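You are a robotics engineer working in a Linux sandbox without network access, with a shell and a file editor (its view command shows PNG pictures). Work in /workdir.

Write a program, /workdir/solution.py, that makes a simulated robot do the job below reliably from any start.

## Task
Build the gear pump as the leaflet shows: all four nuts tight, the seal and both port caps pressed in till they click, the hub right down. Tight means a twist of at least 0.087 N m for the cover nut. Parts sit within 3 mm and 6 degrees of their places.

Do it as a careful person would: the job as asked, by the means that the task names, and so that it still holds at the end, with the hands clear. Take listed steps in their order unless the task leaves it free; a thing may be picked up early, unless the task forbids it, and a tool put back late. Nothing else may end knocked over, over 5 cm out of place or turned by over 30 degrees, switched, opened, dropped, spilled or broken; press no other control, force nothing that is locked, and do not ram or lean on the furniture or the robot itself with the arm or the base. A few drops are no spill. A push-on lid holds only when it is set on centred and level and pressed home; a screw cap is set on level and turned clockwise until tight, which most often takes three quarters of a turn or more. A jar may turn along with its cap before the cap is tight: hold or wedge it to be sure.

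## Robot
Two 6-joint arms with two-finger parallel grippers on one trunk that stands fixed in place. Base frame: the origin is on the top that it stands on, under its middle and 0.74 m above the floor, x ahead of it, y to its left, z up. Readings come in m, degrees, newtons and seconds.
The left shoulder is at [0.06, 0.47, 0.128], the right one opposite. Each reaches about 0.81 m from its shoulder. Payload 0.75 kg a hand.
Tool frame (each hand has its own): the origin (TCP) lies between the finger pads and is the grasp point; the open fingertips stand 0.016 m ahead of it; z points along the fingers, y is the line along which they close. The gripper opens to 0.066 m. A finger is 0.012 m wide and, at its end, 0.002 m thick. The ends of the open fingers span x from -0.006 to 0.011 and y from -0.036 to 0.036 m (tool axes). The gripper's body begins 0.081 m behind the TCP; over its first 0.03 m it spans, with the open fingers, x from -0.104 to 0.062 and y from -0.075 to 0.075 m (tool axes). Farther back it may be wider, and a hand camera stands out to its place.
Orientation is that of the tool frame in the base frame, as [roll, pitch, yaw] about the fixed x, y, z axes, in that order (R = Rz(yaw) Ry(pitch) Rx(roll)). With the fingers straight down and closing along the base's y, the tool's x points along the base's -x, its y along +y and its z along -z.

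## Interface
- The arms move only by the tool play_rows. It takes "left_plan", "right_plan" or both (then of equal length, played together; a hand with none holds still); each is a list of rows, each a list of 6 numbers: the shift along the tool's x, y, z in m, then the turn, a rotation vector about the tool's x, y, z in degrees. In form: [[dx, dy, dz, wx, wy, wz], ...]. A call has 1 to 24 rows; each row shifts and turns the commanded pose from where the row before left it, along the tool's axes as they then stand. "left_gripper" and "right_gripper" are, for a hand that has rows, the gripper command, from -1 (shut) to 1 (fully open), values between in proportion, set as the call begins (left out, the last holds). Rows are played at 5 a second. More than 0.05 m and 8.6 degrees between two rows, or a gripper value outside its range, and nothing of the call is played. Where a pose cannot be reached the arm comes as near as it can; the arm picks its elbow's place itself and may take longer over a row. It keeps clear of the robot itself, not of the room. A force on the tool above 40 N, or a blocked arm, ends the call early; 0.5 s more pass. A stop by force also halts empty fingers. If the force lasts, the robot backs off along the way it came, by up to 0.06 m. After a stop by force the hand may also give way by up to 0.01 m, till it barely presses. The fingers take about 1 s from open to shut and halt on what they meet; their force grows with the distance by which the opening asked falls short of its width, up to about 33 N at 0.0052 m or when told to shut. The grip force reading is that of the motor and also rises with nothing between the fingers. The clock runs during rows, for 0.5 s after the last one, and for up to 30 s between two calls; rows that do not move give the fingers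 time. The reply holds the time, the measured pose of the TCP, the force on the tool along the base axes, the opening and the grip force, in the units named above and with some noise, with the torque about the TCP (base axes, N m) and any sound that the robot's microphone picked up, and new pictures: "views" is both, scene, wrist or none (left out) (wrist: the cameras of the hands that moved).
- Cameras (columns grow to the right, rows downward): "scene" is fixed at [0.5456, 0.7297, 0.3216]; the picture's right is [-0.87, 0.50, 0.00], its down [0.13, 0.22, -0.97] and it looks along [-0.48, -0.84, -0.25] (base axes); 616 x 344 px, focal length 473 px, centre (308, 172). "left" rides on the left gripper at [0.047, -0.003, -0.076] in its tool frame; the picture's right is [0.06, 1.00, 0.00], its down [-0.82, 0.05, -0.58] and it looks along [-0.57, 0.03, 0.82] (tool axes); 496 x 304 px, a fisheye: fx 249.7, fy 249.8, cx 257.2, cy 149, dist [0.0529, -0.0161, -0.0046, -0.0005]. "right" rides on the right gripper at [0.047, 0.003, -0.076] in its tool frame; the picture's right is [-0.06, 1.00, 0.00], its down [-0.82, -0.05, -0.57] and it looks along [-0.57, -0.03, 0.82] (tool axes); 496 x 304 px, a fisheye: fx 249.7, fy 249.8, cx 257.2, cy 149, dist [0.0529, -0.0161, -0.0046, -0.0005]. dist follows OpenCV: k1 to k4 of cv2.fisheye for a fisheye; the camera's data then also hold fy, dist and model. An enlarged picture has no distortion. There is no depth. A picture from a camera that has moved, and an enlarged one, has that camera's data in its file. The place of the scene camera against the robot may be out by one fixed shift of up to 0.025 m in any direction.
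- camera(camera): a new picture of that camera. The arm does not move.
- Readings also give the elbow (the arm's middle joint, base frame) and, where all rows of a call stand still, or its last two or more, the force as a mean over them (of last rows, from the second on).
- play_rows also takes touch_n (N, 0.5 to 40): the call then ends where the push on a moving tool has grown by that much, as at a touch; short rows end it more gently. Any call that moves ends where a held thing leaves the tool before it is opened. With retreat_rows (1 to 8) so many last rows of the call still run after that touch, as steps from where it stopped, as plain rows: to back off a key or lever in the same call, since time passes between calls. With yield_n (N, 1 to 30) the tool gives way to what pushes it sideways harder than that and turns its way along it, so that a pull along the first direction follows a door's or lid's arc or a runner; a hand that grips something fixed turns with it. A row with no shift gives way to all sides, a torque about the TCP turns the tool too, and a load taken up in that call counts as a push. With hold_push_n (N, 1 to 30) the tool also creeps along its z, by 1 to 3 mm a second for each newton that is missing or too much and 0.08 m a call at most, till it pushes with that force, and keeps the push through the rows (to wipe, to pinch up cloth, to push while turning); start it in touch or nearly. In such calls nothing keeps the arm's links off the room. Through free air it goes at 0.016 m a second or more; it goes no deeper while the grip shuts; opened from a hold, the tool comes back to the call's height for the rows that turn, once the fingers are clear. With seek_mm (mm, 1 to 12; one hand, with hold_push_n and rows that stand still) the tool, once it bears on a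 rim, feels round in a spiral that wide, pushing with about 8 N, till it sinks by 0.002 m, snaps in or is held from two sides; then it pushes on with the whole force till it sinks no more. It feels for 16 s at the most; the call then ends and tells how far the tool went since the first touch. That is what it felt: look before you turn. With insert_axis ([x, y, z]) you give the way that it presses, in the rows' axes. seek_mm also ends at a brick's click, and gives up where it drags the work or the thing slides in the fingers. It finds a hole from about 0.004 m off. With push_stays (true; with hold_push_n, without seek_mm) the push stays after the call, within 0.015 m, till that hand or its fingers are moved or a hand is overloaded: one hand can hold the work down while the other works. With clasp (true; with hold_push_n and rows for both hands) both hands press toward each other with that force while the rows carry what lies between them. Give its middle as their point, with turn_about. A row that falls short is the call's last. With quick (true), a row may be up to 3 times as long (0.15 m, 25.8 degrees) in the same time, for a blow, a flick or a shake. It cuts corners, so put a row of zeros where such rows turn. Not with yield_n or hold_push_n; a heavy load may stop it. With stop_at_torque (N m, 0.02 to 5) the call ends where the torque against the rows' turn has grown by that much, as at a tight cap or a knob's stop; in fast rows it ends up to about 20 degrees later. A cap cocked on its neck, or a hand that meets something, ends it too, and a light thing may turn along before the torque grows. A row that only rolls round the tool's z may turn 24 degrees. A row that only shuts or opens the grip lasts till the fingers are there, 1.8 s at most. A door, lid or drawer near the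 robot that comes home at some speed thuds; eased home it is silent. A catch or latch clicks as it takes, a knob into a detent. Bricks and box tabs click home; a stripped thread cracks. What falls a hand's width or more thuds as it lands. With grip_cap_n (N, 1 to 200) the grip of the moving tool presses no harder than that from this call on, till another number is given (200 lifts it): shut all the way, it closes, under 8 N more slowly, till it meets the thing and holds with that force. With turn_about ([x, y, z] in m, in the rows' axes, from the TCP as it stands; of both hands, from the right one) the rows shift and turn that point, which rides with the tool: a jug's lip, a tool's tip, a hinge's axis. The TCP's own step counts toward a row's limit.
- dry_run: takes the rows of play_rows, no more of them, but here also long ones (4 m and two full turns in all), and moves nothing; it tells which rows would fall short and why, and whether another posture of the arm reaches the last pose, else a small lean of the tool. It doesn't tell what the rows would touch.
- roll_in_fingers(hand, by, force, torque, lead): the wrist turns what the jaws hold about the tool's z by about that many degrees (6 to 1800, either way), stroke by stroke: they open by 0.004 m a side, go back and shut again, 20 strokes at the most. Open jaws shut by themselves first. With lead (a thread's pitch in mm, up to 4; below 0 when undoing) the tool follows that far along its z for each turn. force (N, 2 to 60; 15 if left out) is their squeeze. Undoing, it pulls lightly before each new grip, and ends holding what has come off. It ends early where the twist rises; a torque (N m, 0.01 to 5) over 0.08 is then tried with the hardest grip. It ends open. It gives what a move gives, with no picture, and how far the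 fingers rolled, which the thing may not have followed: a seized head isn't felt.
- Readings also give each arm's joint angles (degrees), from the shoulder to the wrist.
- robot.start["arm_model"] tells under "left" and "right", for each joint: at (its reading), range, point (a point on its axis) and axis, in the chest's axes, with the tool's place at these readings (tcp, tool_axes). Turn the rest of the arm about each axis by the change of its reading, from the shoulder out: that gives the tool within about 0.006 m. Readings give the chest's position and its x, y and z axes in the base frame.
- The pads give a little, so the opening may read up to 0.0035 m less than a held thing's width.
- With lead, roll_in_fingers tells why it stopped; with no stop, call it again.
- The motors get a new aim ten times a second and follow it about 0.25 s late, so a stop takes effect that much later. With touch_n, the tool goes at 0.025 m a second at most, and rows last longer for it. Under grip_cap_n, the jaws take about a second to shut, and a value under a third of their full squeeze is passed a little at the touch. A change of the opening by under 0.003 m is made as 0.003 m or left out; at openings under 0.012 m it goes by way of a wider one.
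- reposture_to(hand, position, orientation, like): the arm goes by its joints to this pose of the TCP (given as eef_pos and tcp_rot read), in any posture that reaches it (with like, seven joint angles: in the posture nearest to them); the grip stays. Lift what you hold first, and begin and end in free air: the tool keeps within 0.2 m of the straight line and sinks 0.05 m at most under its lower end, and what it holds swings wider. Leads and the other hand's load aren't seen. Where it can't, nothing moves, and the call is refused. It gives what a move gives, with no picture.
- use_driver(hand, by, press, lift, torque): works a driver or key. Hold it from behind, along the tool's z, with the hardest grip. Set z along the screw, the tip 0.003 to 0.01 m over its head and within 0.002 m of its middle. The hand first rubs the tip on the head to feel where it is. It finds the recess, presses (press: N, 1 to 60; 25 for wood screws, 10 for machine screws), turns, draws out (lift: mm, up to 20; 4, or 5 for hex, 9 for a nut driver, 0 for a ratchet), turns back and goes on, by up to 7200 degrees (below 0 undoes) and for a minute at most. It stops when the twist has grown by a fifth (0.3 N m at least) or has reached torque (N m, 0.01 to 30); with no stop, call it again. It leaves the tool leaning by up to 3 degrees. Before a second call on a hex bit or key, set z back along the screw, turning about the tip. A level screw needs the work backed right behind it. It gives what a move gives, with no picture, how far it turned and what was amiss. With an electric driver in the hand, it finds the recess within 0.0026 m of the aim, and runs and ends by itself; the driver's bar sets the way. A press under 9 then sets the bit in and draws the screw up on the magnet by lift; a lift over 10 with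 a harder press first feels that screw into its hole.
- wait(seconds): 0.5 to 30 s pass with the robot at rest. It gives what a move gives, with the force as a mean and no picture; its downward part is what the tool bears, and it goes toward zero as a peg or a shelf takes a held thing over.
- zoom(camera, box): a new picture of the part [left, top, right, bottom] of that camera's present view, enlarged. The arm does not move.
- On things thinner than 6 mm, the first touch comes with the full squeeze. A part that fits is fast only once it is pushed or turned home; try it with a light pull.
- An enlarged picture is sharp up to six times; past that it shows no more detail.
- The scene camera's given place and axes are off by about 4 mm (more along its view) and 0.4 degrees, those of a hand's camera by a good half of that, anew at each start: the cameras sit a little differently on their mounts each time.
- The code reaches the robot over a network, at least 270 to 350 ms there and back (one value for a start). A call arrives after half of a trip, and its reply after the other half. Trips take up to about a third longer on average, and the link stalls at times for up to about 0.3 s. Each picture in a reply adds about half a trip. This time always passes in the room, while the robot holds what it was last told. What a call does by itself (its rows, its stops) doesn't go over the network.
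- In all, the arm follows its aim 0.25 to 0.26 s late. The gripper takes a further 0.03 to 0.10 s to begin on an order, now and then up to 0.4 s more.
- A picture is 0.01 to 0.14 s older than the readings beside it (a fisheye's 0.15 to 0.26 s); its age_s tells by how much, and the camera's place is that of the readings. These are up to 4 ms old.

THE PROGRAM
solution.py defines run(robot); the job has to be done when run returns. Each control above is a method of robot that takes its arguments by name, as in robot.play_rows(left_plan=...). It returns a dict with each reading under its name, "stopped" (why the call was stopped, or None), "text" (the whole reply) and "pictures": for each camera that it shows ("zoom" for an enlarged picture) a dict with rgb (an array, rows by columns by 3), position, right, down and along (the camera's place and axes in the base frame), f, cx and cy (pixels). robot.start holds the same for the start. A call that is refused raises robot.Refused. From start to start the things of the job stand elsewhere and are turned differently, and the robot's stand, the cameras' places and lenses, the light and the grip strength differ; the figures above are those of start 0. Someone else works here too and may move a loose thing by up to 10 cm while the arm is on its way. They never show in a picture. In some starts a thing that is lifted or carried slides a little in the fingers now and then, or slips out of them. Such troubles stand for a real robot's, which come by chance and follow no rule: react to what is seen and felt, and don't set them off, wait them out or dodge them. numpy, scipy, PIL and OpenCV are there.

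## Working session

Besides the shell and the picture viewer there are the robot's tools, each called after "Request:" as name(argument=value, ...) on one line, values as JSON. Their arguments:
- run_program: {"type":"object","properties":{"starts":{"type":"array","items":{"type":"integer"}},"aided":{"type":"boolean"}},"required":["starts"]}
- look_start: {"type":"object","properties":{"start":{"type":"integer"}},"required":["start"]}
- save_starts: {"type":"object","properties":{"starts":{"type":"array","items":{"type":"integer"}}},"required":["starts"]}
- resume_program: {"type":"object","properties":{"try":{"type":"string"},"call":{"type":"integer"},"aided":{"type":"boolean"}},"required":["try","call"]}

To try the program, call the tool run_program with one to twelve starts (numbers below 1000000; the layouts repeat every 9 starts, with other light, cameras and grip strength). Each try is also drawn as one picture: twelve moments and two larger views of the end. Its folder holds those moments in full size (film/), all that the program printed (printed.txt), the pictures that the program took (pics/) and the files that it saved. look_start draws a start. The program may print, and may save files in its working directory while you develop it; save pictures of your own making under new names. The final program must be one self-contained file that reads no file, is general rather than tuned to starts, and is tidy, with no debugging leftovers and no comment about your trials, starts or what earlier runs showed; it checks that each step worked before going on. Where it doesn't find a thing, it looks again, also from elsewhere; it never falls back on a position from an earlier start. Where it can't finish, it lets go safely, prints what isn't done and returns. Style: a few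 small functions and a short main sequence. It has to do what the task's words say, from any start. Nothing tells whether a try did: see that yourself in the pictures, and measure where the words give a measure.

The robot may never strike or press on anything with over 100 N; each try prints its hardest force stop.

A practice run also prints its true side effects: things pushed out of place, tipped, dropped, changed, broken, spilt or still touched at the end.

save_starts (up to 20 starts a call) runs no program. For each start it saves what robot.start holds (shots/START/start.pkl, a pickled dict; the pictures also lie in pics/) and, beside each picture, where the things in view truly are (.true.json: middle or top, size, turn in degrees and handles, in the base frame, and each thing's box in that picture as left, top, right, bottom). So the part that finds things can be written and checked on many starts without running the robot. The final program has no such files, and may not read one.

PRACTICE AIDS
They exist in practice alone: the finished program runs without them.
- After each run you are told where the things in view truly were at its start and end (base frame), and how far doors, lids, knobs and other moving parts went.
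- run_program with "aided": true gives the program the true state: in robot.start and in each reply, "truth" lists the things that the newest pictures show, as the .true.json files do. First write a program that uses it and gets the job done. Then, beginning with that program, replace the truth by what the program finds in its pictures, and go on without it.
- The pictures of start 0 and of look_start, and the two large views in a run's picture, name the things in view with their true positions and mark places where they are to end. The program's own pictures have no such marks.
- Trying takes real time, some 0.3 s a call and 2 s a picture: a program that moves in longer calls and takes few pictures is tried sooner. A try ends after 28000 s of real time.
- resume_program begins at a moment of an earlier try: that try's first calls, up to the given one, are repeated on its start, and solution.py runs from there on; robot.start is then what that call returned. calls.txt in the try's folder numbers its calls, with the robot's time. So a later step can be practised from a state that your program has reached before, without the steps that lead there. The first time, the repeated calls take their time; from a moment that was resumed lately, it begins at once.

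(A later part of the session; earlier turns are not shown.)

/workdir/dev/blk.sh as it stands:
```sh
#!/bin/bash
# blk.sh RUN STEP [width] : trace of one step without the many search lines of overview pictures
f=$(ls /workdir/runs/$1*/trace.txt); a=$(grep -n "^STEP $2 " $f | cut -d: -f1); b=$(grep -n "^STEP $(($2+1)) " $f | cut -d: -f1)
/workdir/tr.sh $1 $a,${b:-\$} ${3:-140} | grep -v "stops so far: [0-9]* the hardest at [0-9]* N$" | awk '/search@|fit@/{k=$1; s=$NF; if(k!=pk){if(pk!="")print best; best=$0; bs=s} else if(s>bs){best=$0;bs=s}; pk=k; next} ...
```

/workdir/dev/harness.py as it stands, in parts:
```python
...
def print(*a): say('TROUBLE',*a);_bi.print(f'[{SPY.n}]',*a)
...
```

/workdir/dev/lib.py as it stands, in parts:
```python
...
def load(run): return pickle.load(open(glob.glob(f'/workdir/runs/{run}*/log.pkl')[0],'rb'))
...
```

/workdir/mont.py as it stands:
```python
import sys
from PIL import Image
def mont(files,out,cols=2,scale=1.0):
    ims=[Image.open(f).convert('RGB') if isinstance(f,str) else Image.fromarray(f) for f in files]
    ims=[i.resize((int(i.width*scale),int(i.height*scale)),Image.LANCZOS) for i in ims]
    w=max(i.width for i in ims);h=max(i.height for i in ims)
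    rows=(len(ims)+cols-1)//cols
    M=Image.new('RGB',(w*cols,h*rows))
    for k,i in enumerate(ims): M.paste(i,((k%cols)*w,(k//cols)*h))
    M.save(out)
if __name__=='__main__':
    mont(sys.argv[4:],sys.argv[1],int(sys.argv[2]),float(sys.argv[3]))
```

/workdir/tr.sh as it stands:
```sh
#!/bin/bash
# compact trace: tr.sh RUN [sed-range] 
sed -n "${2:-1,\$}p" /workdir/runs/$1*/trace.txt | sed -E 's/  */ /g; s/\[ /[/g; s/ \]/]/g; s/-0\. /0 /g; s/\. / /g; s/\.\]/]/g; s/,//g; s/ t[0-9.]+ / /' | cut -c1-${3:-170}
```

```bash
cd /workdir/dev && cat > t50.py <<'E'
from lib import *
run=sys.argv[1];names=sys.argv[2].split(',');a,b=int(sys.argv[3]),int(sys.argv[4])
L=load(run)
for e in L['log']:
    if a<=e['n']<=b and 'r' in e and e['r'].get('truth'):
        t=e['r']['truth']
        t=t if isinstance(t,list) else t.get('things',t)
        o=[]
        for x in t:
            if any(n in x.get('name','') for n in names): o.append(' '.join(f'{k}={np.round(np.array(v)*1000,1) if k in ("middle","top","size") else v}' for k,v in x.items() if k not in('box','handles')))
        if o: print(e['n'],e['call'],' | '.join(o))
E
python3 t50.py 029_start309 "gear" 190 310 | cut -c1-420 | head -40
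```

```text
190 play_rows name=drive gear centre=[0.114, 0.002, 0.062] size=[30. 30. 81.] yaw=90.0 tilt=0 foot_top_z=[0.021, 0.102] | name=idler gear centre=[0.069, -0.21, 0.027] size=[30. 30. 46.] yaw=90.0 tilt=0 foot_top_z=[0.004, 0.05] | name=gear case centre=[0.114, 0.016, 0.044] size=[94. 56. 20.] yaw=90.0 tilt=0 foot_top_z=[0.034, 0.054]
191 play_rows name=drive gear centre=[0.114, 0.002, 0.062] size=[30. 30. 81.] yaw=90.0 tilt=0 foot_top_z=[0.021, 0.102] | name=idler gear centre=[0.069, -0.21, 0.027] size=[30. 30. 46.] yaw=90.0 tilt=0 foot_top_z=[0.004, 0.05] | name=gear case centre=[0.114, 0.016, 0.044] size=[94. 56. 20.] yaw=90.0 tilt=0 foot_top_z=[0.034, 0.054]
192 play_rows name=drive gear centre=[0.114, 0.002, 0.062] size=[30. 30. 81.] yaw=90.0 tilt=0 foot_top_z=[0.021, 0.102] | name=idler gear centre=[0.069, -0.21, 0.027] size=[30. 30. 46.] yaw=90.0 tilt=0 foot_top_z=[0.004, 0.05] | name=gear case centre=[0.114, 0.016, 0.044] size=[94. 56. 20.] yaw=90.0 tilt=0 foot_top_z=[0.034, 0.054]
193 play_rows name=drive gear centre=[0.114, 0.002, 0.062] size=[30. 30. 81.] yaw=90.0 tilt=0 foot_top_z=[0.021, 0.102] | name=idler gear centre=[0.069, -0.21, 0.027] size=[30. 30. 46.] yaw=90.0 tilt=0 foot_top_z=[0.004, 0.05] | name=gear case centre=[0.114, 0.016, 0.044] size=[94. 56. 20.] yaw=90.0 tilt=0 foot_top_z=[0.034, 0.054]
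194 play_rows name=drive gear centre=[0.114, 0.002, 0.062] size=[30. 30. 81.] yaw=90.0 tilt=0 foot_top_z=[0.021, 0.102] | name=idler gear centre=[0.069, -0.21, 0.027] size=[30. 30. 46.] yaw=90.0 tilt=0 foot_top_z=[0.004, 0.05] | name=gear case centre=[0.114, 0.016, 0.044] size=[94. 56. 20.] yaw=90.0 tilt=0 foot_top_z=[0.034, 0.054]
195 zoom name=drive gear centre=[0.114, 0.002, 0.062] size=[30. 30. 81.] yaw=90.0 tilt=0 foot_top_z=[0.021, 0.102] | name=idler gear centre=[0.069, -0.21, 0.027] size=[30. 30. 46.] yaw=90.0 tilt=0 foot_top_z=[0.004, 0.05] | name=gear case centre=[0.114, 0.016, 0.044] size=[94. 56. 20.] yaw=90.0 tilt=0 foot_top_z=[0.034, 0.054]
196 dry_run name=drive gear centre=[0.114, 0.002, 0.062] size=[30. 30. 81.] yaw=90.0 tilt=0 foot_top_z=[0.021, 0.102] | name=idler gear centre=[0.069, -0.21, 0.027] size=[30. 30. 46.] yaw=90.0 tilt=0 foot_top_z=[0.004, 0.05] | name=gear case centre=[0.114, 0.016, 0.044] size=[94. 56. 20.] yaw=90.0 tilt=0 foot_top_z=[0.034, 0.054]
197 play_rows name=drive gear centre=[0.114, 0.002, 0.062] size=[30. 30. 81.] yaw=90.0 tilt=0 foot_top_z=[0.021, 0.102] | name=idler gear centre=[0.069, -0.21, 0.027] size=[30. 30. 46.] yaw=90.0 tilt=0 foot_top_z=[0.004, 0.05] | name=gear case centre=[0.114, 0.016, 0.044] size=[94. 56. 20.] yaw=90.0 tilt=0 foot_top_z=[0.034, 0.054]
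198 zoom name=drive gear centre=[0.114, 0.002, 0.062] size=[30. 30. 81.] yaw=90.0 tilt=0 foot_top_z=[0.021, 0.102] | name=idler gear centre=[0.069, -0.21, 0.027] size=[30. 30. 46.] yaw=90.0 tilt=0 foot_top_z=[0.004, 0.05] | name=gear case centre=[0.114, 0.016, 0.044] size=[94. 56. 20.] yaw=90.0 tilt=0 foot_top_z=[0.034, 0.054]
199 dry_run name=drive gear centre=[0.114, 0.002, 0.062] size=[30. 30. 81.] yaw=90.0 tilt=0 foot_top_z=[0.021, 0.102] | name=idler gear centre=[0.069, -0.21, 0.027] size=[30. 30. 46.] yaw=90.0 tilt=0 foot_top_z=[0.004, 0.05] | name=gear case centre=[0.114, 0.016, 0.044] size=[94. 56. 20.] yaw=90.0 tilt=0 foot_top_z=[0.034, 0.054]
200 play_rows name=drive gear centre=[0.114, 0.002, 0.062] size=[30. 30. 81.] yaw=90.0 tilt=0 foot_top_z=[0.021, 0.102] | name=idler gear centre=[0.069, -0.21, 0.027] size=[30. 30. 46.] yaw=90.0 tilt=0 foot_top_z=[0.004, 0.05] | name=gear case centre=[0.114, 0.016, 0.044] size=[94. 56. 20.] yaw=90.0 tilt=0 foot_top_z=[0.034, 0.054]
201 play_rows name=drive gear centre=[0.114, 0.002, 0.062] size=[30. 30. 81.] yaw=90.0 tilt=0 foot_top_z=[0.021, 0.102] | name=idler gear centre=[0.069, -0.21, 0.027] size=[30. 30. 46.] yaw=90.0 tilt=0 foot_top_z=[0.004, 0.05] | name=gear case centre=[0.114, 0.016, 0.044] size=[94. 56. 20.] yaw=90.0 tilt=0 foot_top_z=[0.034, 0.054]
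202 play_rows name=drive gear centre=[0.114, 0.002, 0.062] size=[30. 30. 81.] yaw=90.0 tilt=0 foot_top_z=[0.021, 0.102] | name=idler gear centre=[0.069, -0.21, 0.027] size=[30. 30. 46.] yaw=90.0 tilt=0 foot_top_z=[0.004, 0.05] | name=gear case centre=[0.114, 0.016, 0.044] size=[94. 56. 20.] yaw=90.0 tilt=0 foot_top_z=[0.034, 0.054]
203 play_rows name=drive gear centre=[0.114, 0.002, 0.062] size=[30. 30. 81.] yaw=90.0 tilt=0 foot_top_z=[0.021, 0.102] | name=idler gear centre=[0.069, -0.21, 0.027] size=[30. 30. 46.] yaw=90.0 tilt=0 foot_top_z=[0.004, 0.05] | name=gear case centre=[0.114, 0.016, 0.044] size=[94. 56. 20.] yaw=90.0 tilt=0 foot_top_z=[0.034, 0.054]
204 play_rows name=drive gear centre=[0.114, 0.002, 0.062] size=[30. 30. 81.] yaw=90.0 tilt=0 foot_top_z=[0.021, 0.102] | name=idler gear centre=[0.069, -0.21, 0.027] size=[30. 30. 46.] yaw=90.0 tilt=0 foot_top_z=[0.004, 0.05] | name=gear case centre=[0.114, 0.016, 0.044] size=[94. 56. 20.] yaw=90.0 tilt=0 foot_top_z=[0.034, 0.054]
205 zoom name=drive gear centre=[0.114, 0.002, 0.062] size=[30. 30. 81.] yaw=90.0 tilt=0 foot_top_z=[0.021, 0.102] | name=idler gear centre=[0.069, -0.21, 0.027] size=[30. 30. 46.] yaw=90.0 tilt=0 foot_top_z=[0.004, 0.05] | name=gear case centre=[0.114, 0.016, 0.044] size=[94. 56. 20.] yaw=90.0 tilt=0 foot_top_z=[0.034, 0.054]
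206 play_rows name=drive gear centre=[0.114, 0.002, 0.062] size=[30. 30. 81.] yaw=90.0 tilt=0 foot_top_z=[0.021, 0.102] | name=idler gear centre=[0.069, -0.21, 0.027] size=[30. 30. 46.] yaw=90.0 tilt=0 foot_top_z=[0.004, 0.05] | name=gear case centre=[0.114, 0.016, 0.044] size=[94. 56. 20.] yaw=90.0 tilt=0 foot_top_z=[0.034, 0.054]
207 play_rows name=drive gear centre=[0.114, 0.002, 0.062] size=[30. 30. 81.] yaw=90.0 tilt=0 foot_top_z=[0.021, 0.102] | name=idler gear centre=[0.069, -0.21, 0.027] size=[30. 30. 46.] yaw=90.0 tilt=0 foot_top_z=[0.004, 0.05] | name=gear case centre=[0.114, 0.016, 0.044] size=[94. 56. 20.] yaw=90.0 tilt=0 foot_top_z=[0.034, 0.054]
208 play_rows name=drive gear centre=[0.114, 0.002, 0.062] size=[30. 30. 81.] yaw=90.0 tilt=0 foot_top_z=[0.021, 0.102] | name=idler gear centre=[0.069, -0.212, 0.05] size=[30. 30. 46.] yaw=90.0 tilt=0 foot_top_z=[0.027, 0.073] | name=gear case centre=[0.114, 0.016, 0.044] size=[94. 56. 20.] yaw=90.0 tilt=0 foot_top_z=[0.034, 0.054]
209 dry_run name=drive gear centre=[0.114, 0.002, 0.062] size=[30. 30. 81.] yaw=90.0 tilt=0 foot_top_z=[0.021, 0.102] | name=idler gear centre=[0.069, -0.212, 0.05] size=[30. 30. 46.] yaw=90.0 tilt=0 foot_top_z=[0.027, 0.073] | name=gear case centre=[0.114, 0.016, 0.044] size=[94. 56. 20.] yaw=90.0 tilt=0 foot_top_z=[0.034, 0.054]
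210 play_rows name=drive gear centre=[0.114, 0.002, 0.062] size=[30. 30. 81.] yaw=90.0 tilt=0 foot_top_z=[0.021, 0.102] | name=idler gear centre=[0.118, 0.025, 0.128] size=[30. 30. 46.] yaw=105.0 tilt=1 foot_top_z=[0.105, 0.151] | name=gear case centre=[0.114, 0.016, 0.044] size=[94. 56. 20.] yaw=90.0 tilt=0 foot_top_z=[0.034, 0.054]
211 play_rows name=drive gear centre=[0.114, 0.002, 0.062] size=[30. 30. 81.] yaw=90.0 tilt=0 foot_top_z=[0.021, 0.102] | name=idler gear centre=[0.118, 0.026, 0.081] size=[30. 30. 46.] yaw=105.0 tilt=0 foot_top_z=[0.058, 0.104] | name=gear case centre=[0.114, 0.016, 0.044] size=[94. 56. 20.] yaw=90.0 tilt=0 foot_top_z=[0.034, 0.054]
212 zoom name=drive gear centre=[0.114, 0.002, 0.062] size=[30. 30. 81.] yaw=90.0 tilt=0 foot_top_z=[0.021, 0.102] | name=idler gear centre=[0.118, 0.025, 0.081] size=[30. 30. 46.] yaw=105.0 tilt=0 foot_top_z=[0.058, 0.104] | name=gear case centre=[0.114, 0.016, 0.044] size=[94. 56. 20.] yaw=90.0 tilt=0 foot_top_z=[0.034, 0.054]
213 play_rows name=drive gear centre=[0.114, 0.002, 0.062] size=[30. 30. 81.] yaw=90.0 tilt=0 foot_top_z=[0.021, 0.102] | name=idler gear centre=[0.12, 0.026, 0.072] size=[30. 30. 46.] yaw=106.0 tilt=6 foot_top_z=[0.048, 0.097] | name=gear case centre=[0.114, 0.016, 0.044] size=[94. 56. 20.] yaw=90.0 tilt=0 foot_top_z=[0.034, 0.054]
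214 play_rows name=drive gear centre=[0.114, 0.001, 0.062] size=[30. 30. 81.] yaw=91.0 tilt=1 foot_top_z=[0.021, 0.103] | name=idler gear centre=[0.117, 0.024, 0.065] size=[30. 30. 46.] yaw=107.0 tilt=6 foot_top_z=[0.04, 0.089] | name=gear case centre=[0.115, 0.015, 0.044] size=[94. 56. 20.] yaw=90.0 tilt=0 foot_top_z=[0.034, 0.054]
215 play_rows name=drive gear centre=[0.114, 0.002, 0.062] size=[30. 30. 81.] yaw=92.0 tilt=0 foot_top_z=[0.021, 0.102] | name=idler gear centre=[0.117, 0.024, 0.065] size=[30. 30. 46.] yaw=107.0 tilt=7 foot_top_z=[0.041, 0.09] | name=gear case centre=[0.114, 0.015, 0.044] size=[94. 56. 20.] yaw=90.0 tilt=0 foot_top_z=[0.034, 0.054]
216 play_rows name=drive gear centre=[0.115, 0.002, 0.062] size=[30. 30. 81.] yaw=94.0 tilt=0 foot_top_z=[0.021, 0.102] | name=idler gear centre=[0.115, 0.026, 0.068] size=[30. 30. 46.] yaw=107.0 tilt=6 foot_top_z=[0.044, 0.093] | name=gear case centre=[0.114, 0.015, 0.044] size=[94. 56. 20.] yaw=90.0 tilt=0 foot_top_z=[0.034, 0.054]
217 play_rows name=drive gear centre=[0.114, 0.003, 0.062] size=[30. 30. 81.] yaw=93.0 tilt=1 foot_top_z=[0.021, 0.103] | name=idler gear centre=[0.114, 0.027, 0.062] size=[30. 30. 46.] yaw=108.0 tilt=8 foot_top_z=[0.037, 0.087] | name=gear case centre=[0.114, 0.015, 0.044] size=[94. 56. 20.] yaw=90.0 tilt=0 foot_top_z=[0.034, 0.054]
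218 play_rows name=drive gear centre=[0.114, 0.001, 0.062] size=[30. 30. 81.] yaw=94.0 tilt=2 foot_top_z=[0.021, 0.103] | name=idler gear centre=[0.114, 0.025, 0.071] size=[30. 30. 46.] yaw=108.0 tilt=9 foot_top_z=[0.045, 0.096] | name=gear case centre=[0.114, 0.015, 0.044] size=[94. 56. 20.] yaw=90.0 tilt=0 foot_top_z=[0.034, 0.054]
219 zoom name=drive gear centre=[0.114, 0.001, 0.062] size=[30. 30. 81.] yaw=94.0 tilt=2 foot_top_z=[0.021, 0.103] | name=idler gear centre=[0.114, 0.025, 0.071] size=[30. 30. 46.] yaw=108.0 tilt=9 foot_top_z=[0.046, 0.096] | name=gear case centre=[0.114, 0.015, 0.044] size=[94. 56. 20.] yaw=90.0 tilt=0 foot_top_z=[0.034, 0.054]
220 play_rows name=drive gear centre=[0.114, 0.001, 0.062] size=[30. 30. 81.] yaw=96.0 tilt=2 foot_top_z=[0.021, 0.103] | name=idler gear centre=[0.115, 0.025, 0.068] size=[30. 30. 46.] yaw=106.0 tilt=8 foot_top_z=[0.044, 0.093] | name=gear case centre=[0.114, 0.015, 0.044] size=[94. 56. 20.] yaw=90.0 tilt=0 foot_top_z=[0.034, 0.054]
221 play_rows name=drive gear centre=[0.114, 0.002, 0.062] size=[30. 30. 81.] yaw=97.0 tilt=1 foot_top_z=[0.021, 0.102] | name=idler gear centre=[0.115, 0.026, 0.062] size=[30. 30. 46.] yaw=106.0 tilt=10 foot_top_z=[0.037, 0.087] | name=gear case centre=[0.114, 0.015, 0.044] size=[94. 56. 20.] yaw=90.0 tilt=0 foot_top_z=[0.034, 0.054]
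222 play_rows name=drive gear centre=[0.114, 0.001, 0.062] size=[30. 30. 81.] yaw=101.0 tilt=2 foot_top_z=[0.02, 0.103] | name=idler gear centre=[0.115, 0.024, 0.068] size=[30. 30. 46.] yaw=106.0 tilt=10 foot_top_z=[0.043, 0.094] | name=gear case centre=[0.114, 0.015, 0.044] size=[94. 56. 20.] yaw=90.0 tilt=0 foot_top_z=[0.034, 0.054]
223 zoom name=drive gear centre=[0.114, 0.001, 0.062] size=[30. 30. 81.] yaw=101.0 tilt=2 foot_top_z=[0.02, 0.103] | name=idler gear centre=[0.114, 0.024, 0.069] size=[30. 30. 46.] yaw=106.0 tilt=10 foot_top_z=[0.043, 0.094] | name=gear case centre=[0.114, 0.015, 0.044] size=[94. 56. 20.] yaw=90.0 tilt=0 foot_top_z=[0.034, 0.054]
224 play_rows name=drive gear centre=[0.114, 0.002, 0.062] size=[30. 30. 81.] yaw=97.0 tilt=0 foot_top_z=[0.021, 0.102] | name=idler gear centre=[0.116, 0.026, 0.063] size=[30. 30. 46.] yaw=108.0 tilt=11 foot_top_z=[0.038, 0.089] | name=gear case centre=[0.114, 0.015, 0.044] size=[94. 56. 20.] yaw=90.0 tilt=0 foot_top_z=[0.034, 0.054]
225 play_rows name=drive gear centre=[0.114, 0.001, 0.062] size=[30. 30. 81.] yaw=96.0 tilt=1 foot_top_z=[0.021, 0.103] | name=idler gear centre=[0.116, 0.025, 0.068] size=[30. 30. 46.] yaw=108.0 tilt=11 foot_top_z=[0.043, 0.093] | name=gear case centre=[0.114, 0.015, 0.044] size=[94. 56. 20.] yaw=90.0 tilt=0 foot_top_z=[0.034, 0.054]
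226 play_rows name=drive gear centre=[0.114, 0.002, 0.062] size=[30. 30. 81.] yaw=96.0 tilt=0 foot_top_z=[0.021, 0.102] | name=idler gear centre=[0.116, 0.026, 0.066] size=[30. 30. 46.] yaw=108.0 tilt=11 foot_top_z=[0.041, 0.092] | name=gear case centre=[0.114, 0.015, 0.044] size=[94. 56. 20.] yaw=90.0 tilt=0 foot_top_z=[0.034, 0.054]
227 play_rows name=drive gear centre=[0.114, 0.003, 0.062] size=[30. 30. 81.] yaw=96.0 tilt=2 foot_top_z=[0.021, 0.103] | name=idler gear centre=[0.114, 0.028, 0.061] size=[30. 30. 46.] yaw=108.0 tilt=11 foot_top_z=[0.036, 0.087] | name=gear case centre=[0.114, 0.015, 0.044] size=[94. 56. 20.] yaw=90.0 tilt=0 foot_top_z=[0.034, 0.054]
228 play_rows name=drive gear centre=[0.114, 0.001, 0.062] size=[30. 30. 81.] yaw=98.0 tilt=2 foot_top_z=[0.021, 0.103] | name=idler gear centre=[0.114, 0.026, 0.067] size=[30. 30. 46.] yaw=108.0 tilt=12 foot_top_z=[0.041, 0.092] | name=gear case centre=[0.114, 0.015, 0.044] size=[94. 56. 20.] yaw=90.0 tilt=0 foot_top_z=[0.034, 0.054]
229 zoom name=drive gear centre=[0.114, 0.001, 0.062] size=[30. 30. 81.] yaw=98.0 tilt=2 foot_top_z=[0.021, 0.103] | name=idler gear centre=[0.114, 0.026, 0.067] size=[30. 30. 46.] yaw=108.0 tilt=12 foot_top_z=[0.041, 0.092] | name=gear case centre=[0.114, 0.015, 0.044] size=[94. 56. 20.] yaw=90.0 tilt=0 foot_top_z=[0.034, 0.054]Traceback (most recent call last):
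  File "/workdir/dev/t50.py", line 11, in <module>
    if o: print(e['n'],e['call'],' | '.join(o))
          ~~~~~^^^^^^^^^^^^^^^^^^^^^^^^^^^^^^^^
BrokenPipeError: [Errno 32] Broken pipe
```

View /tmp/a.png

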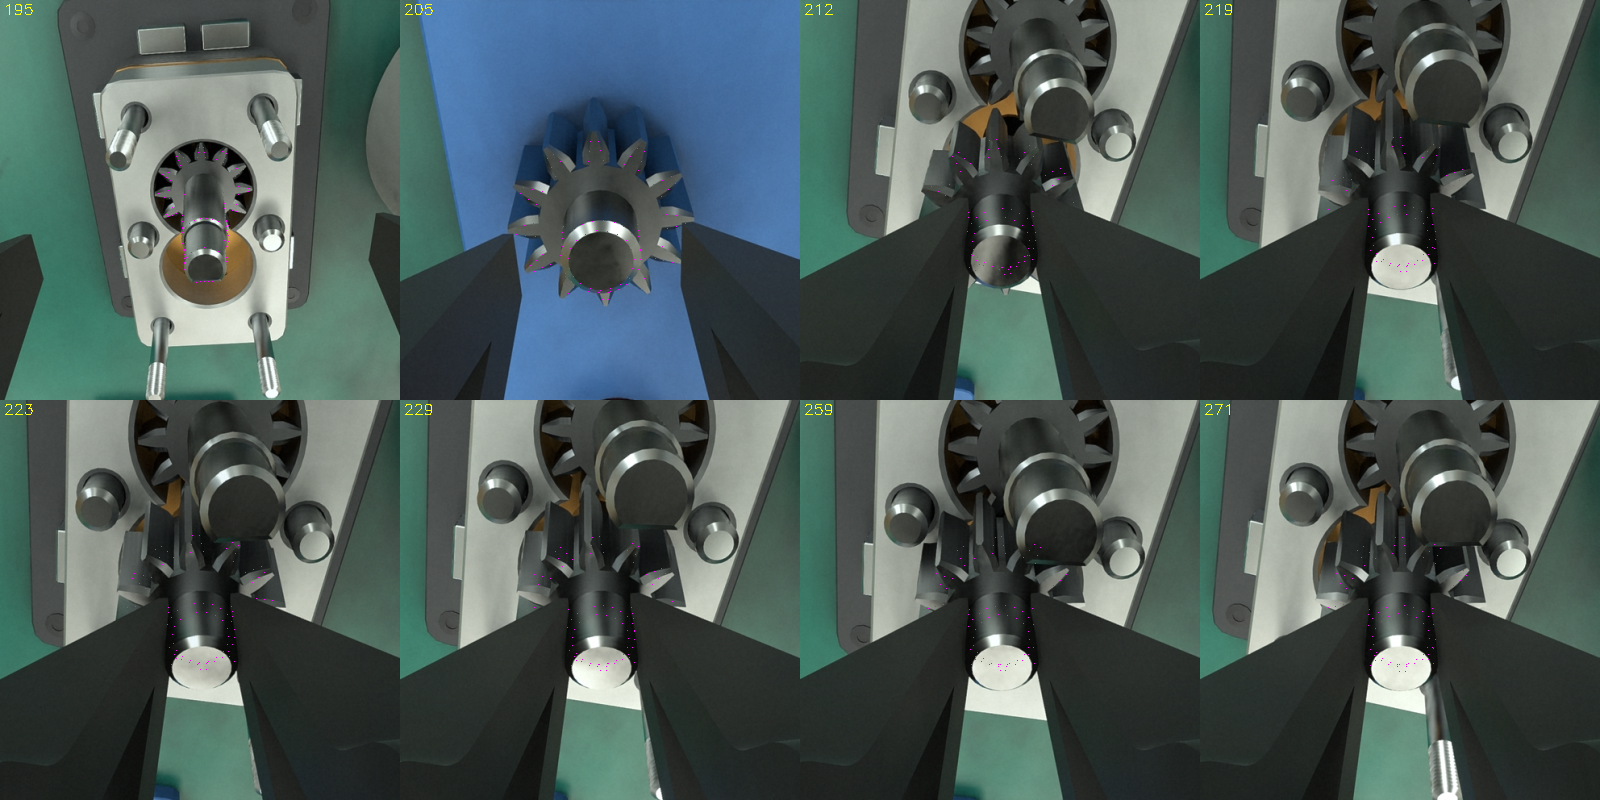

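```bash
cd /workdir/dev && cat > t50.py <<'E'
from lib import *
run=sys.argv[1];names=sys.argv[2].split(',');a,b=int(sys.argv[3]),int(sys.argv[4])
L=load(run);last=None
for e in L['log']:
    if a<=e['n']<=b and 'r' in e and e['r'].get('truth'):
        t=e['r']['truth']
        o=[f"{x['name'][:8]} {np.round(np.array(x['centre'])*1000).astype(int).tolist()} y{x.get('yaw')} t{x.get('tilt')}" for x in t if any(n in x.get('name','') for n in names) and 'centre' in x]
        o=' | '.join(o)
        if o and o!=last: print(e['n'],e['call'][:4],o)
        last=o
E
python3 t50.py 029_start311 "drive,idler" 190 330 | head -50; cd ..;  dev/blk.sh 029_start311 5 150 | head -36
```

```text
190 dry_ drive ge [115, 2, 62] y89.0 t0 | idler ge [69, -210, 27] y90.0 t0
201 play drive ge [115, 2, 62] y89.0 t0 | idler ge [68, -212, 51] y90.0 t0
203 play drive ge [115, 2, 62] y89.0 t0 | idler ge [116, 28, 128] y76.0 t0
204 play drive ge [115, 2, 62] y89.0 t0 | idler ge [116, 27, 81] y76.0 t0
206 play drive ge [115, 2, 62] y89.0 t0 | idler ge [121, 27, 72] y78.0 t7
207 play drive ge [114, 1, 62] y105.0 t2 | idler ge [115, 24, 63] y78.0 t8
208 play drive ge [115, 1, 62] y106.0 t0 | idler ge [113, 25, 67] y79.0 t8
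209 play drive ge [115, 1, 62] y106.0 t0 | idler ge [113, 25, 67] y78.0 t8
210 play drive ge [115, 1, 62] y107.0 t0 | idler ge [113, 26, 70] y79.0 t8
211 play drive ge [115, 2, 62] y107.0 t0 | idler ge [113, 27, 63] y80.0 t9
212 play drive ge [115, 0, 62] y107.0 t2 | idler ge [112, 25, 70] y80.0 t10
213 zoom drive ge [115, 1, 62] y107.0 t2 | idler ge [112, 25, 70] y80.0 t10
214 play drive ge [114, 1, 62] y108.0 t1 | idler ge [113, 25, 69] y81.0 t9
215 play drive ge [115, 0, 62] y112.0 t2 | idler ge [113, 24, 67] y81.0 t10
216 play drive ge [115, 1, 62] y111.0 t0 | idler ge [114, 25, 69] y82.0 t11
217 play drive ge [115, 1, 62] y111.0 t1 | idler ge [113, 24, 69] y83.0 t10
218 play drive ge [115, 1, 62] y112.0 t0 | idler ge [113, 26, 63] y86.0 t12
219 play drive ge [115, 0, 62] y116.0 t2 | idler ge [112, 24, 70] y87.0 t12
221 play drive ge [115, 3, 62] y116.0 t2 | idler ge [116, 26, 75] y87.0 t12
222 play drive ge [114, 3, 62] y117.0 t2 | idler ge [115, 27, 74] y87.0 t14
223 play drive ge [114, 3, 62] y117.0 t2 | idler ge [115, 26, 74] y88.0 t15
224 play drive ge [114, 3, 62] y118.0 t3 | idler ge [115, 27, 74] y89.0 t16
225 play drive ge [114, 3, 62] y119.0 t3 | idler ge [114, 27, 74] y89.0 t16
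226 play drive ge [115, 3, 62] y119.0 t3 | idler ge [114, 26, 74] y89.0 t17
227 play drive ge [115, 0, 62] y115.0 t2 | idler ge [113, 26, 62] y90.0 t18
228 play drive ge [114, 0, 62] y118.0 t2 | idler ge [111, 25, 69] y91.0 t15
229 zoom drive ge [114, 0, 62] y118.0 t2 | idler ge [111, 25, 70] y91.0 t15
230 play drive ge [114, 3, 62] y116.0 t2 | idler ge [117, 25, 75] y95.0 t14
231 play drive ge [114, 3, 62] y116.0 t2 | idler ge [116, 25, 75] y96.0 t15
233 play drive ge [114, 3, 62] y116.0 t2 | idler ge [116, 26, 74] y96.0 t16
234 play drive ge [114, 3, 62] y117.0 t2 | idler ge [115, 26, 74] y97.0 t16
235 play drive ge [114, 3, 62] y118.0 t2 | idler ge [115, 26, 74] y97.0 t16
236 play drive ge [114, 3, 62] y118.0 t3 | idler ge [115, 28, 74] y98.0 t17
237 play drive ge [114, 0, 62] y118.0 t2 | idler ge [114, 23, 76] y98.0 t19
239 play drive ge [114, 2, 62] y119.0 t2 | idler ge [117, 26, 74] y88.0 t18
240 play drive ge [114, 2, 62] y119.0 t2 | idler ge [116, 26, 75] y88.0 t17
241 play drive ge [114, 2, 62] y121.0 t2 | idler ge [115, 25, 74] y88.0 t16
242 play drive ge [114, 3, 62] y122.0 t2 | idler ge [114, 26, 74] y88.0 t15
243 play drive ge [114, 3, 62] y123.0 t2 | idler ge [114, 26, 74] y88.0 t15
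244 play drive ge [114, 3, 62] y124.0 t2 | idler ge [113, 26, 74] y87.0 t15
245 play drive ge [115, 0, 62] y119.0 t1 | idler ge [113, 26, 62] y88.0 t15
246 play drive ge [114, 0, 62] y120.0 t2 | idler ge [111, 24, 69] y88.0 t15
248 play drive ge [115, 3, 62] y114.0 t2 | idler ge [117, 26, 75] y92.0 t14
249 play drive ge [114, 3, 62] y114.0 t2 | idler ge [116, 26, 75] y92.0 t14
250 play drive ge [114, 3, 62] y114.0 t2 | idler ge [116, 26, 74] y91.0 t15
251 play drive ge [114, 3, 62] y115.0 t3 | idler ge [116, 26, 74] y92.0 t16
252 play drive ge [114, 3, 62] y115.0 t2 | idler ge [116, 26, 74] y92.0 t15
253 play drive ge [114, 3, 62] y115.0 t3 | idler ge [116, 26, 74] y92.0 t15
254 play drive ge [115, 0, 62] y112.0 t1 | idler ge [114, 26, 62] y92.0 t15
255 play drive ge [114, 0, 62] y113.0 t2 | idler ge [113, 25, 67] y92.0 t15
STEP 5 idler gear t 444.0
 190 reach True 7 [67 -205 40] q [89 -7 133 -1 54 -1]
 GRIP idler gear (270 0) clear 9.0 cpu 0.06
 191 r mv [66.8 -205.5 75.4] err [-2.3 1.5 3.1] [0.2 0 -0.1] F [0.4 -0.1 2.5] w 65.5 
 192 look f749
 search@192 IDLER [67.2 -208.1 4.4 1.1] d [0.3 0.4 -0.1 -0.1 0.1 -3.1] sup 0.76
 193 reach True 7 [67 -205 40] q [88 -7 133 -1 54 -1]
 GRIP idler gear (270 0) clear 9.0 cpu 0.09
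 194 r mv [67.2 -205 67.3] err [-3 0.9 2.3] [0.2 0 0.1] F [-0.1 0.3 2.0] w 24.1 
 197 r ARR [67.2 -205 53.3] err [0.2 1.1 0.6] [0 0 0.1] F [0.4 2.3 1.6] w 24.1 
 198 look f862
 search@198 IDLER [67.1 -208.1 4.2 1.2] d [0 0 -0.1 -0.2 0 0.1] sup 0.78
 199 r mv [67.1 -204.9 40.2] err [-0.5 1 0] [0.2 0 0.1] F [0.1 0.9 1.7] w 24.1 
 200 grip 0.0 -> w 11.0 f 30.7 [66.6 -204.3 39.7]
 201 r mv [67.1 -204.9 65.2] err [-0.8 -1.3 -1.4] [-0.2 0 -0] F [-0.7 -0.2 -5.7] w 11.0 
 PICK idler gear True
 202 reach True 8 [112 34 56] q [84 33 71 -1 76 8]
 204 r mv [112 33.7 96.6] err [1.2 -0.8 -3.8] [-0.2 0.2 0.1] F [0.1 0.9 1.1] w 11.0 
 205 look f708
 fit@205 IDLER [112.4 29.3 57.2 -12.8] d [0.1 -0.1 -0.1 -0.1 0 0.2] sup 0.68
 HAND [0 0.1 -0.2] [0.1 -0.1 0.1]
 210 r ARR [111.9 33.8 80.7] err [-0.6 0 0.6] [0 -0.2 0.3] F [-0.2 0.1 1.5] w 11.0 
 211 r mv [111.9 33.8 70.2] err [-0.8 2.3 4.1] [0.5 -0.3 0.3] F [1.3 4.8 9.9] w 11.0 
 LOWER False 18.59
 212 r mv [111.9 33.8 84.7] err [-1.3 -0.3 -3.2] [-0.3 -0.2 0] F [0.9 1.4 -5.3] w 11.0 
 213 look f708
 fit@213 IDLER [109.8 29.7 46.5 -13.9] d [0.1 -0.3 0.6 -0.6 0 -0.5] sup 0.34
 HAND [0 0.6 0.5] [0.3 -0.1 -0.6]
 217 r ARR [111.6 32.8 80.1] err [-0.1 0.2 0.5] [0.2 0.1 0.3] F [0.3 0.8 1.0] w 11.0 
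 218 r mv [111.6 32.8 69.6] err [-0.2 3.1 3.8] [0.8 -0.1 0.2] F [0.6 3.7 8.6] w 11.0 
 LOWER False 18.31
 219 r mv [111.6 32.8 84.1] err [-1.4 0.6 -3.1] [0.1 0 0.2] F [1.2 3.5 -5.2] w 11.0 
 220 look f708
 fit@220 IDLER [109.7 30.6 46.9 -12] d [0.1 0.5 -1 1.1 0 0.5] sup 0.31
 HAND [0 0 1] [0.1 -0.1 -0.9]
 226 r ARR [112.1 34.8 79.7] err [0.4 2.8 4.8] [0.9 -0.1 0.2] F [1.9 6.1 19.5] w 11.0 Exception ignored on flushing sys.stdout:
BrokenPipeError: [Errno 32] Broken pipe
```

```bash
cd /workdir/dev && a=$(grep -A1 "^STEP 19" ../runs/029_start301/trace.txt | tail -1 | awk '{print $1}'); python3 t50.py 029_start301 "drive,hub" $a 2000 | head -50; cd ..;  dev/blk.sh 029_start301 19 150 | grep -v "reach\|GRIP" | tail -62
```

```text
855 play drive ge [115, 2, 62] y89.0 t0 | coupling [33, 282, 11] y89.0 t0
868 play drive ge [115, 2, 62] y89.0 t0 | coupling [32, 282, 11] y89.0 t0
869 play drive ge [115, 2, 62] y89.0 t0 | coupling [32, 286, 35] y89.0 t0
871 play drive ge [115, 2, 62] y89.0 t0 | coupling [112, 123, 125] y86.0 t4
872 play drive ge [115, 2, 62] y89.0 t0 | coupling [119, 8, 119] y86.0 t5
874 play drive ge [115, 2, 62] y89.0 t0 | coupling [119, 5, 117] y89.0 t1
875 play drive ge [115, 2, 62] y89.0 t0 | coupling [117, 2, 116] y89.0 t1
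876 play drive ge [115, 2, 62] y89.0 t0 | coupling [116, 1, 115] y88.0 t3
877 play drive ge [115, 2, 62] y89.0 t0 | coupling [115, 2, 113] y88.0 t3
878 play drive ge [115, 2, 62] y89.0 t0 | coupling [115, -1, 116] y88.0 t3
879 play drive ge [115, 1, 62] y90.0 t1 | coupling [115, -4, 112] y88.0 t13
880 play drive ge [115, 2, 62] y89.0 t0 | coupling [114, 0, 117] y88.0 t15
882 play drive ge [115, 2, 62] y89.0 t0 | coupling [114, -1, 116] y84.0 t14
883 play drive ge [115, 2, 62] y89.0 t0 | coupling [115, 1, 116] y83.0 t15
884 play drive ge [115, 1, 62] y89.0 t1 | coupling [115, -1, 108] y83.0 t14
885 play drive ge [115, 2, 62] y85.0 t0 | coupling [114, 2, 116] y83.0 t14
887 play drive ge [115, 2, 62] y85.0 t0 | coupling [116, -1, 115] y82.0 t16
888 play drive ge [115, 1, 62] y84.0 t1 | coupling [115, -2, 108] y82.0 t16
889 play drive ge [115, 2, 62] y83.0 t0 | coupling [114, -1, 115] y82.0 t17
890 zoom drive ge [115, 2, 62] y83.0 t0 | coupling [114, -2, 115] y82.0 t17
891 play drive ge [115, 2, 62] y83.0 t0 | coupling [116, -1, 115] y87.0 t16
892 play drive ge [115, 2, 62] y83.0 t0 | coupling [114, 0, 115] y87.0 t16
893 play drive ge [115, 2, 62] y83.0 t0 | coupling [115, 0, 114] y87.0 t16
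894 play drive ge [115, 1, 62] y83.0 t1 | coupling [115, -2, 108] y87.0 t16
895 play drive ge [115, 2, 62] y85.0 t0 | coupling [114, 0, 115] y87.0 t16
897 play drive ge [115, 2, 62] y85.0 t0 | coupling [115, -1, 115] y77.0 t16
898 play drive ge [115, 1, 62] y85.0 t1 | coupling [114, -2, 108] y77.0 t16
899 play drive ge [115, 2, 62] y82.0 t0 | coupling [114, 0, 114] y77.0 t16
900 zoom drive ge [115, 2, 62] y82.0 t0 | coupling [114, 0, 115] y77.0 t16
901 play drive ge [115, 2, 62] y82.0 t0 | coupling [115, 0, 114] y83.0 t16
902 play drive ge [115, 2, 62] y82.0 t0 | coupling [113, -1, 115] y83.0 t16
903 play drive ge [115, 2, 62] y82.0 t0 | coupling [115, 0, 115] y83.0 t16
904 play drive ge [115, 1, 62] y82.0 t1 | coupling [114, -2, 108] y83.0 t16
905 play drive ge [115, 2, 62] y83.0 t0 | coupling [114, 2, 116] y83.0 t16
906 zoom drive ge [115, 2, 62] y83.0 t0 | coupling [114, 2, 117] y83.0 t16
907 play drive ge [115, 2, 62] y83.0 t0 | coupling [118, -1, 114] y85.0 t18
908 play drive ge [115, 2, 62] y83.0 t0 | coupling [114, -1, 110] y85.0 t18
909 play drive ge [115, 1, 62] y83.0 t1 | coupling [119, 0, 114] y86.0 t16
910 play drive ge [115, 1, 62] y83.0 t1 | coupling [118, 0, 114] y86.0 t15
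911 play drive ge [115, 2, 62] y83.0 t0 | coupling [114, -1, 109] y85.0 t16
912 play drive ge [115, 2, 62] y84.0 t0 | coupling [115, -1, 109] y85.0 t15
913 play drive ge [115, 1, 62] y85.0 t1 | coupling [115, -1, 107] y86.0 t15
914 play drive ge [115, 2, 62] y84.0 t1 | coupling [114, 0, 113] y86.0 t11
916 play drive ge [115, 2, 62] y84.0 t0 | coupling [114, 2, 112] y84.0 t1
917 play drive ge [115, 2, 62] y84.0 t0 | coupling [115, 2, 115] y84.0 t1
918 play drive ge [115, 2, 62] y84.0 t0 | coupling [114, 2, 116] y84.0 t1
919 play drive ge [114, 1, 62] y84.0 t1 | coupling [114, 1, 105] y84.0 t1
920 play drive ge [114, 1, 62] y84.0 t1 | coupling [114, 1, 98] y84.0 t1
921 play drive ge [115, 1, 62] y84.0 t1 | coupling [115, 1, 98] y84.0 t1
922 play drive ge [115, 1, 62] y84.0 t1 | coupling [114, 1, 98] y84.0 t2
 878 l ARR [121.7 1.4 114.6] err [-0.7 -0.5 1.3] [0 0 0.1] F [0.9 -2.0 2.3] w 28.7 
 879 l mv [121.7 1.4 104.1] err [-0.1 -4.1 7.1] [-1 -0.3 0.1] F [0.7 -2.8 8.3] w 28.7 
 LOWER False 16.28
 880 l mv [121.7 1.4 118.6] err [-1 0.1 -2] [0.1 0 0.1] F [0.1 0.5 -4.5] w 28.7 
 881 look f769
 fit@881 HUB [120.2 6.7 108.2 4.8] d [-0.1 0.9 -1.1 3.1 0 0.7] sup 0.28
 HAND [0 3.1 -0.7] [0.9 -0.1 3.6]
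 883 l ARR [121.4 1.7 114.7] err [-0.1 0.2 0.6] [0 0 -0] F [0.4 -1.1 3.1] w 28.7 
 884 l mv [121.4 1.7 104.2] err [-0.1 -1.9 3.4] [-0.4 -0.1 -0.1] F [0.2 -3.5 7.3] w 28.7 
 LOWER False 12.59
 885 l mv [121.4 1.7 118.7] err [-1.1 1 -2.6] [0.3 -0.1 -0.1] F [0.3 0.7 -3.8] w 28.7 
 886 look f769
 fit@886 HUB [120.2 7.5 107.8 1.7] d [-0.1 0.5 -0.9 0.5 0 2] sup 0.3
 HAND [0 0.5 -2] [0.6 -0.1 3.4]
 887 l ARR [121.4 -0.3 114.3] err [0.2 0.3 -0.3] [0 0.2 -0] F [1.0 -0.4 2.0] w 28.7 
 888 l mv [121.4 -0.3 103.8] err [-0.5 -0.6 4] [-0.2 0 -0.1] F [1.5 0.4 6.3] w 28.7 
 LOWER False 13.21
 889 l mv [121.4 -0.3 118.3] err [-0.9 -0.1 -3.6] [0.2 0.1 -0] F [0.6 0.5 -4.4] w 28.7 
 890 look f769
 fit@890 HUB [120.5 4.8 106.7 0.5] d [-0.1 0.6 -0.9 0.5 0 2] sup 0.28
 HAND [0 0.5 -2] [0.6 -0.1 3.4]
 893 l ARR [121.8 0.7 114.2] err [-0.2 0 -0.9] [-0.1 0 0.3] F [0.4 -0.4 2.0] w 28.7 
 894 l mv [121.8 0.7 103.7] err [-0.2 -1.4 3.8] [-0.5 -0.2 0.2] F [1.4 -1.8 8.3] w 28.7 
 LOWER False 12.98
 895 l mv [121.8 0.7 118.2] err [-1.3 1 -3.8] [0.2 0 0.2] F [0.1 0.1 -3.3] w 28.7 
 896 look f769
 fit@896 HUB [120.1 7.2 106.8 5.6] d [-0.1 0.9 -0.5 0.6 0 1.9] sup 0.3
 HAND [0 0.6 -2] [0.9 -0.1 3]
 897 l ARR [120.9 0.4 113.9] err [0 -0.6 0.5] [-0.1 -0.1 0.1] F [0.2 -0.2 4.0] w 28.7 
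 898 l mv [120.9 0.4 103.4] err [-0.2 -0.7 4.2] [-0.2 -0.2 0] F [0.6 -0.7 11.2] w 28.7 
 LOWER False 13.43
 899 l mv [120.9 0.4 117.9] err [-1.3 1.3 -3.9] [0.3 0 0.1] F [0.8 -0.6 -4.0] w 28.7 
 900 look f769
 fit@900 HUB [120 6.6 105.3 -5.4] d [-0.2 0.4 1 0.2 0 1] sup 0.25
 HAND [0 0.2 -1] [0.4 -0.2 3.9]
 903 l ARR [120.5 0.9 114.8] err [0.3 -0.2 0.1] [0 -0.1 -0.1] F [0.5 0.0 1.8] w 28.7 
 904 l mv [120.5 0.9 104.3] err [0.2 -1.6 3.4] [-0.4 -0.2 -0.2] F [1.3 -1.7 6.3] w 28.7 
 LOWER False 12.63
 905 l mv [120.5 0.9 118.8] err [-0.5 1.7 -2.6] [0 -0.1 0.1] F [-0.2 0.5 -4.8] w 28.7 
 906 look f769
 fit@906 HUB [119.9 7.5 107.1 1.5] d [-0.2 0.2 0.6 0.2 0 1.9] sup 0.26
 HAND [-0.1 -2.4 1.4] [-0.1 -0.3 -0.5]
 912 l ARR [122.9 1 110.1] err [-1.6 -0.7 -1.9] [0 0.2 -0.3] F [0.7 -1.3 3.9] w 28.7 
 913 l mv [122.9 1 99.6] err [-1.5 -1.2 6.4] [-0.5 -0.2 0] F [0.8 -1.3 14.8] w 28.7 
 LOWER False 15.62
 914 l mv [122.9 1 114.1] err [-2.2 0.9 -2.1] [0.2 0 0.4] F [0.4 2.9 -3.1] w 28.7 
 915 look f769
 fit@915 HUB [120.5 7.9 103.2 -2.4] d [0.1 0.8 -1.9 8.2 0.1 -4.8] sup 0.74
 HAND [0.1 8.2 4.8] [0.8 0.1 4.4]
 918 l ARR [120.4 2.6 115.9] err [-0.3 0.7 -0] [-0.1 0 -0.2] F [0.1 -1.6 2.1] w 28.7 
 919 l mv [120.4 2.6 105.4] err [-0.1 -0.5 0] [0 -0.2 -0.3] F [0.8 -0.8 3.7] w 28.7 
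 920 l mv [120.4 2.6 97.2] err [-0.1 -0.7 0.8] [-0.1 -0.1 -0] F [0.5 1.8 6.5] w 28.7 
 LOWER True 1.8
 921 l mv [120.4 2.6 96.2] err [0.4 -0.8 1.5] [-0.2 -0.1 -0] F [0.5 0.0 11.5] w 28.7 {'push': 6}
 922 l mv [120.4 2.6 97.7] err [0.2 -0.7 0.1] [-0.1 -0.1 -0] F [0.8 9.0 2.1] w 28.7 
 923 grip 37.3 -> w 37.7 f 0.1 [120.1 1.9 96.7]
 924 l mv [120.4 2.6 116.2] err [-1.2 1 -3.2] [0.4 0.3 0.1] F [0.9 0.8 -4.1] w 37.7 
 925 l mv [121.4 15.9 115] err [0.2 1 -1.4] [0.1 0.2 -0.1] F [0.5 8.6 -2.0] w 65.8 
 926 look f876
 search@926 HUB [121.1 6.6 87.9 -4.9] d [-0.4 0.7 -6.6 0.3 0 -5.4] sup 0.8
CHECK hub least 0.35 [-0.4 0.7 1.4 0.3 0 -5.4]
 928 l mv [300 430 200] err [-8.2 6.2 -8.6] [-0.5 1.6 -0.3] F [-4.4 -0.4 -2.9] w 65.8 
```

```bash
cd /workdir/dev && a=$(grep -A1 "^STEP 19" ../runs/029_start309/trace.txt | tail -1 | awk '{print $1}'); python3 t50.py 029_start309 "drive,hub" $a 2000 | tail -12; python3 t50.py 029_start306 "idler" 190 230; python3 t50.py 029_start301 "idler" 190 230;  cd ..;  dev/blk.sh 029_start306 5 150 | head -36
```

```text
984 play drive ge [115, 2, 62] y103.0 t0 | coupling [-6, 202, 11] y97.0 t0
985 play drive ge [115, 2, 62] y103.0 t0 | coupling [-7, 204, 33] y97.0 t0
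987 play drive ge [115, 2, 62] y103.0 t0 | coupling [112, 34, 129] y90.0 t0
988 play drive ge [115, 2, 62] y103.0 t0 | coupling [116, 5, 124] y89.0 t1
990 play drive ge [115, 2, 62] y103.0 t0 | coupling [116, 3, 117] y89.0 t0
991 play drive ge [115, 2, 62] y103.0 t0 | coupling [116, 1, 116] y89.0 t0
992 play drive ge [115, 2, 62] y103.0 t0 | coupling [115, 2, 116] y89.0 t0
993 play drive ge [115, 2, 62] y103.0 t0 | coupling [114, 2, 108] y89.0 t0
994 play drive ge [115, 2, 62] y103.0 t0 | coupling [115, 2, 98] y89.0 t0
995 play drive ge [115, 2, 62] y103.0 t0 | coupling [114, 2, 98] y89.0 t0
996 play drive ge [114, 2, 62] y102.0 t0 | coupling [114, 2, 98] y89.0 t0
997 play drive ge [115, 2, 62] y102.0 t0 | coupling [115, 2, 98] y90.0 t1
190 zoom idler ge [69, -210, 27] y90.0 t0
211 play idler ge [69, -213, 50] y90.0 t0
213 play idler ge [173, -100, 15] y-90.0 t90
190 play idler ge [69, -210, 27] y90.0 t0
199 play idler ge [69, -210, 27] y94.0 t0
218 play idler ge [68, -210, 27] y94.0 t1
219 play idler ge [69, -211, 50] y93.0 t0
221 play idler ge [115, 26, 129] y104.0 t0
222 play idler ge [114, 27, 83] y104.0 t0
224 play idler ge [114, 27, 67] y105.0 t0
225 play idler ge [116, 27, 68] y105.0 t1
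226 play idler ge [115, 28, 68] y105.0 t1
227 play idler ge [114, 28, 58] y105.0 t1
228 play idler ge [115, 28, 48] y105.0 t1
229 play idler ge [115, 28, 44] y105.0 t0
STEP 5 idler gear t 482.1
 201 reach True 7 [63 -204 40] q [89 -7 134 -4 53 -2]
 GRIP idler gear (270 0) clear 9.0 cpu 0.06
 202 r mv [63.3 -204.3 74.5] err [0.5 0.6 1] [0.2 -0.3 -0.2] F [0.5 1.5 2.8] w 65.5 
 203 look f741
 search@203 IDLER [61.9 -205.2 3.5 -0.2] d [-1.2 2.2 0 -0.1 0 -3] sup 0.74
 204 reach True 7 [62 -202 40] q [90 -6 133 -4 53 -2]
 GRIP idler gear (270 0) clear 9.0 cpu 0.11
 205 r mv [61.9 -202.1 66.5] err [0.4 0.4 0.6] [0.1 0 -0.4] F [1.1 0.1 1.8] w 24.4 
 207 r ARR [61.9 -202.1 52.5] err [0.3 0.6 -0.1] [-0.2 0 -0.2] F [0.4 0.2 2.4] w 24.4 
 208 look f861
 search@208 IDLER [62 -205.7 3.4 -0.3] d [0.1 -0.5 -0.1 -0.2 0 -0.1] sup 0.74
 209 r mv [61.9 -202.5 39.4] err [-0.4 0.8 0.2] [0.1 -0.1 -0.3] F [0.8 0.9 2.4] w 24.4 
 210 grip 0.0 -> w 10.8 f 32.1 [61.7 -202 39.2]
 211 r mv [61.9 -202.5 64.4] err [-0.5 -2.1 -2.4] [-0.3 -0.1 -0.3] F [-0.2 -0.7 -4.9] w 10.8 
 PICK idler gear True
 212 reach True 8 [104 37 56] q [85 34 71 -4 75 8]
 # 213 play_rows stopped in row 7 (right hand): the held thing left the tool; the commanded pose is now the measured one
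TROUBLE the right arm had to stop: the idler gear slipped out; trying again
 215 grip 18.0 -> w 17.9 f 0.1 [58 -207 145.8]
 216 r mv [59.6 -205.6 156.5] err [-1.6 -3.1 -2] [-0.3 0.8 0] F [0.0 -0.3 -3.4] w 17.9 
 217 r mv [103.3 23.3 115] err [1.9 -3.6 -1.9] [-0.2 0.8 -0] F [-1.8 -8.2 -1.0] w 66.0 
 218 look f964
 search@218 IDLER [102.6 33 20.6 20] d [-0.8 -0.1 -9.3 0 0 4.6] sup 0.05
 219 r mv [110.4 26.2 115] err [0.3 -2.3 -1.9] [-0.3 1 -0] F [-1.6 -8.0 -1.8] w 66.0 
 220 look f960
 search@220 IDLER [102.5 32.4 19.7 20] d [-1 -0.7 -10.2 0 0 4.6] sup 0.04
CHECK idler gear least 0.55 None
 221 r mv [140 -260.1 220] err [-0.8 0 1.2] [0.5 0.8 -0] F [0.1 4.2 2.6] w 66.0 
 222 look f1026
 search@222 IDLER [52 -155.2 3.5 35.1] d [-2.2 2.3 0 0 0 8.1] sup 0.2
 SPOT IDLER [57 -210] [] cpu 1.14
 223 r mv [140 -210 220] err [-2.2 -2.4 -2.2] [-0.3 0.7 -0] F [-0.7 -3.4 -2.5] w 66.0 
 224 look f1027
 search@224 IDLER [132.3 -132.3 -0.5 25.7] d [-4.6 -5.2 0 0 0 -1.3] sup 0.31
 SPOT IDLER [110 -160] [] cpu 1.1
```

```bash
cd /workdir && grep -l "slipped out" runs/0[12]*/trace.txt | while read f; do echo $f $(grep -B3 "slipped out" $f | grep -o "# [0-9]* play_rows stopped in row [0-9]*" | head -2) $(grep "slipped out" $f | cut -c1-80); done; ls runs | sed 's/_.*//' | uniq -c | tail -14 | tr '\n' ' '; python3 - <<'E'
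import pickle
L=pickle.load(open('/workdir/runs/029_start306/log.pkl','rb'))
print(L['start']['arm_model']['right']['range'])
E
```

```text
runs/025_start3/trace.txt # 114 play_rows stopped in row 11 TROUBLE the right arm had to stop: the wear plate slipped out; trying again
runs/026_start109/trace.txt # 226 play_rows stopped in row 4 TROUBLE the right arm had to stop: the wear plate slipped out; trying again
runs/028_start203/trace.txt # 154 play_rows stopped in row 11 TROUBLE the right arm had to stop: the gear case slipped out; trying again
runs/028_start208/trace.txt # 282 play_rows stopped in row 5 TROUBLE the left arm had to stop: the front cover slipped out; trying again
runs/029_start301/trace.txt # 199 play_rows stopped in row 9 TROUBLE the right arm had to stop: the idler gear slipped out; trying again
runs/029_start302/trace.txt # 354 play_rows stopped in row 10 TROUBLE the left arm had to stop: the washer slipped out; trying again
runs/029_start304/trace.txt # 113 play_rows stopped in row 11 TROUBLE the right arm had to stop: the wear plate slipped out; trying again
runs/029_start306/trace.txt # 213 play_rows stopped in row 7 TROUBLE the right arm had to stop: the idler gear slipped out; trying again
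      1 016       1 017       1 018       1 019       2 020       4 021       1 022       1 023       9 024       9 025      12 026       1 027      12 028      12 029 [[-175.0, 175.0], [-104.0, 70.0], [0.0, 0.0], [2.0, 178.0], [-175.0, 175.0], [-105.0, 126.0], [-175.0, 175.0]]
```

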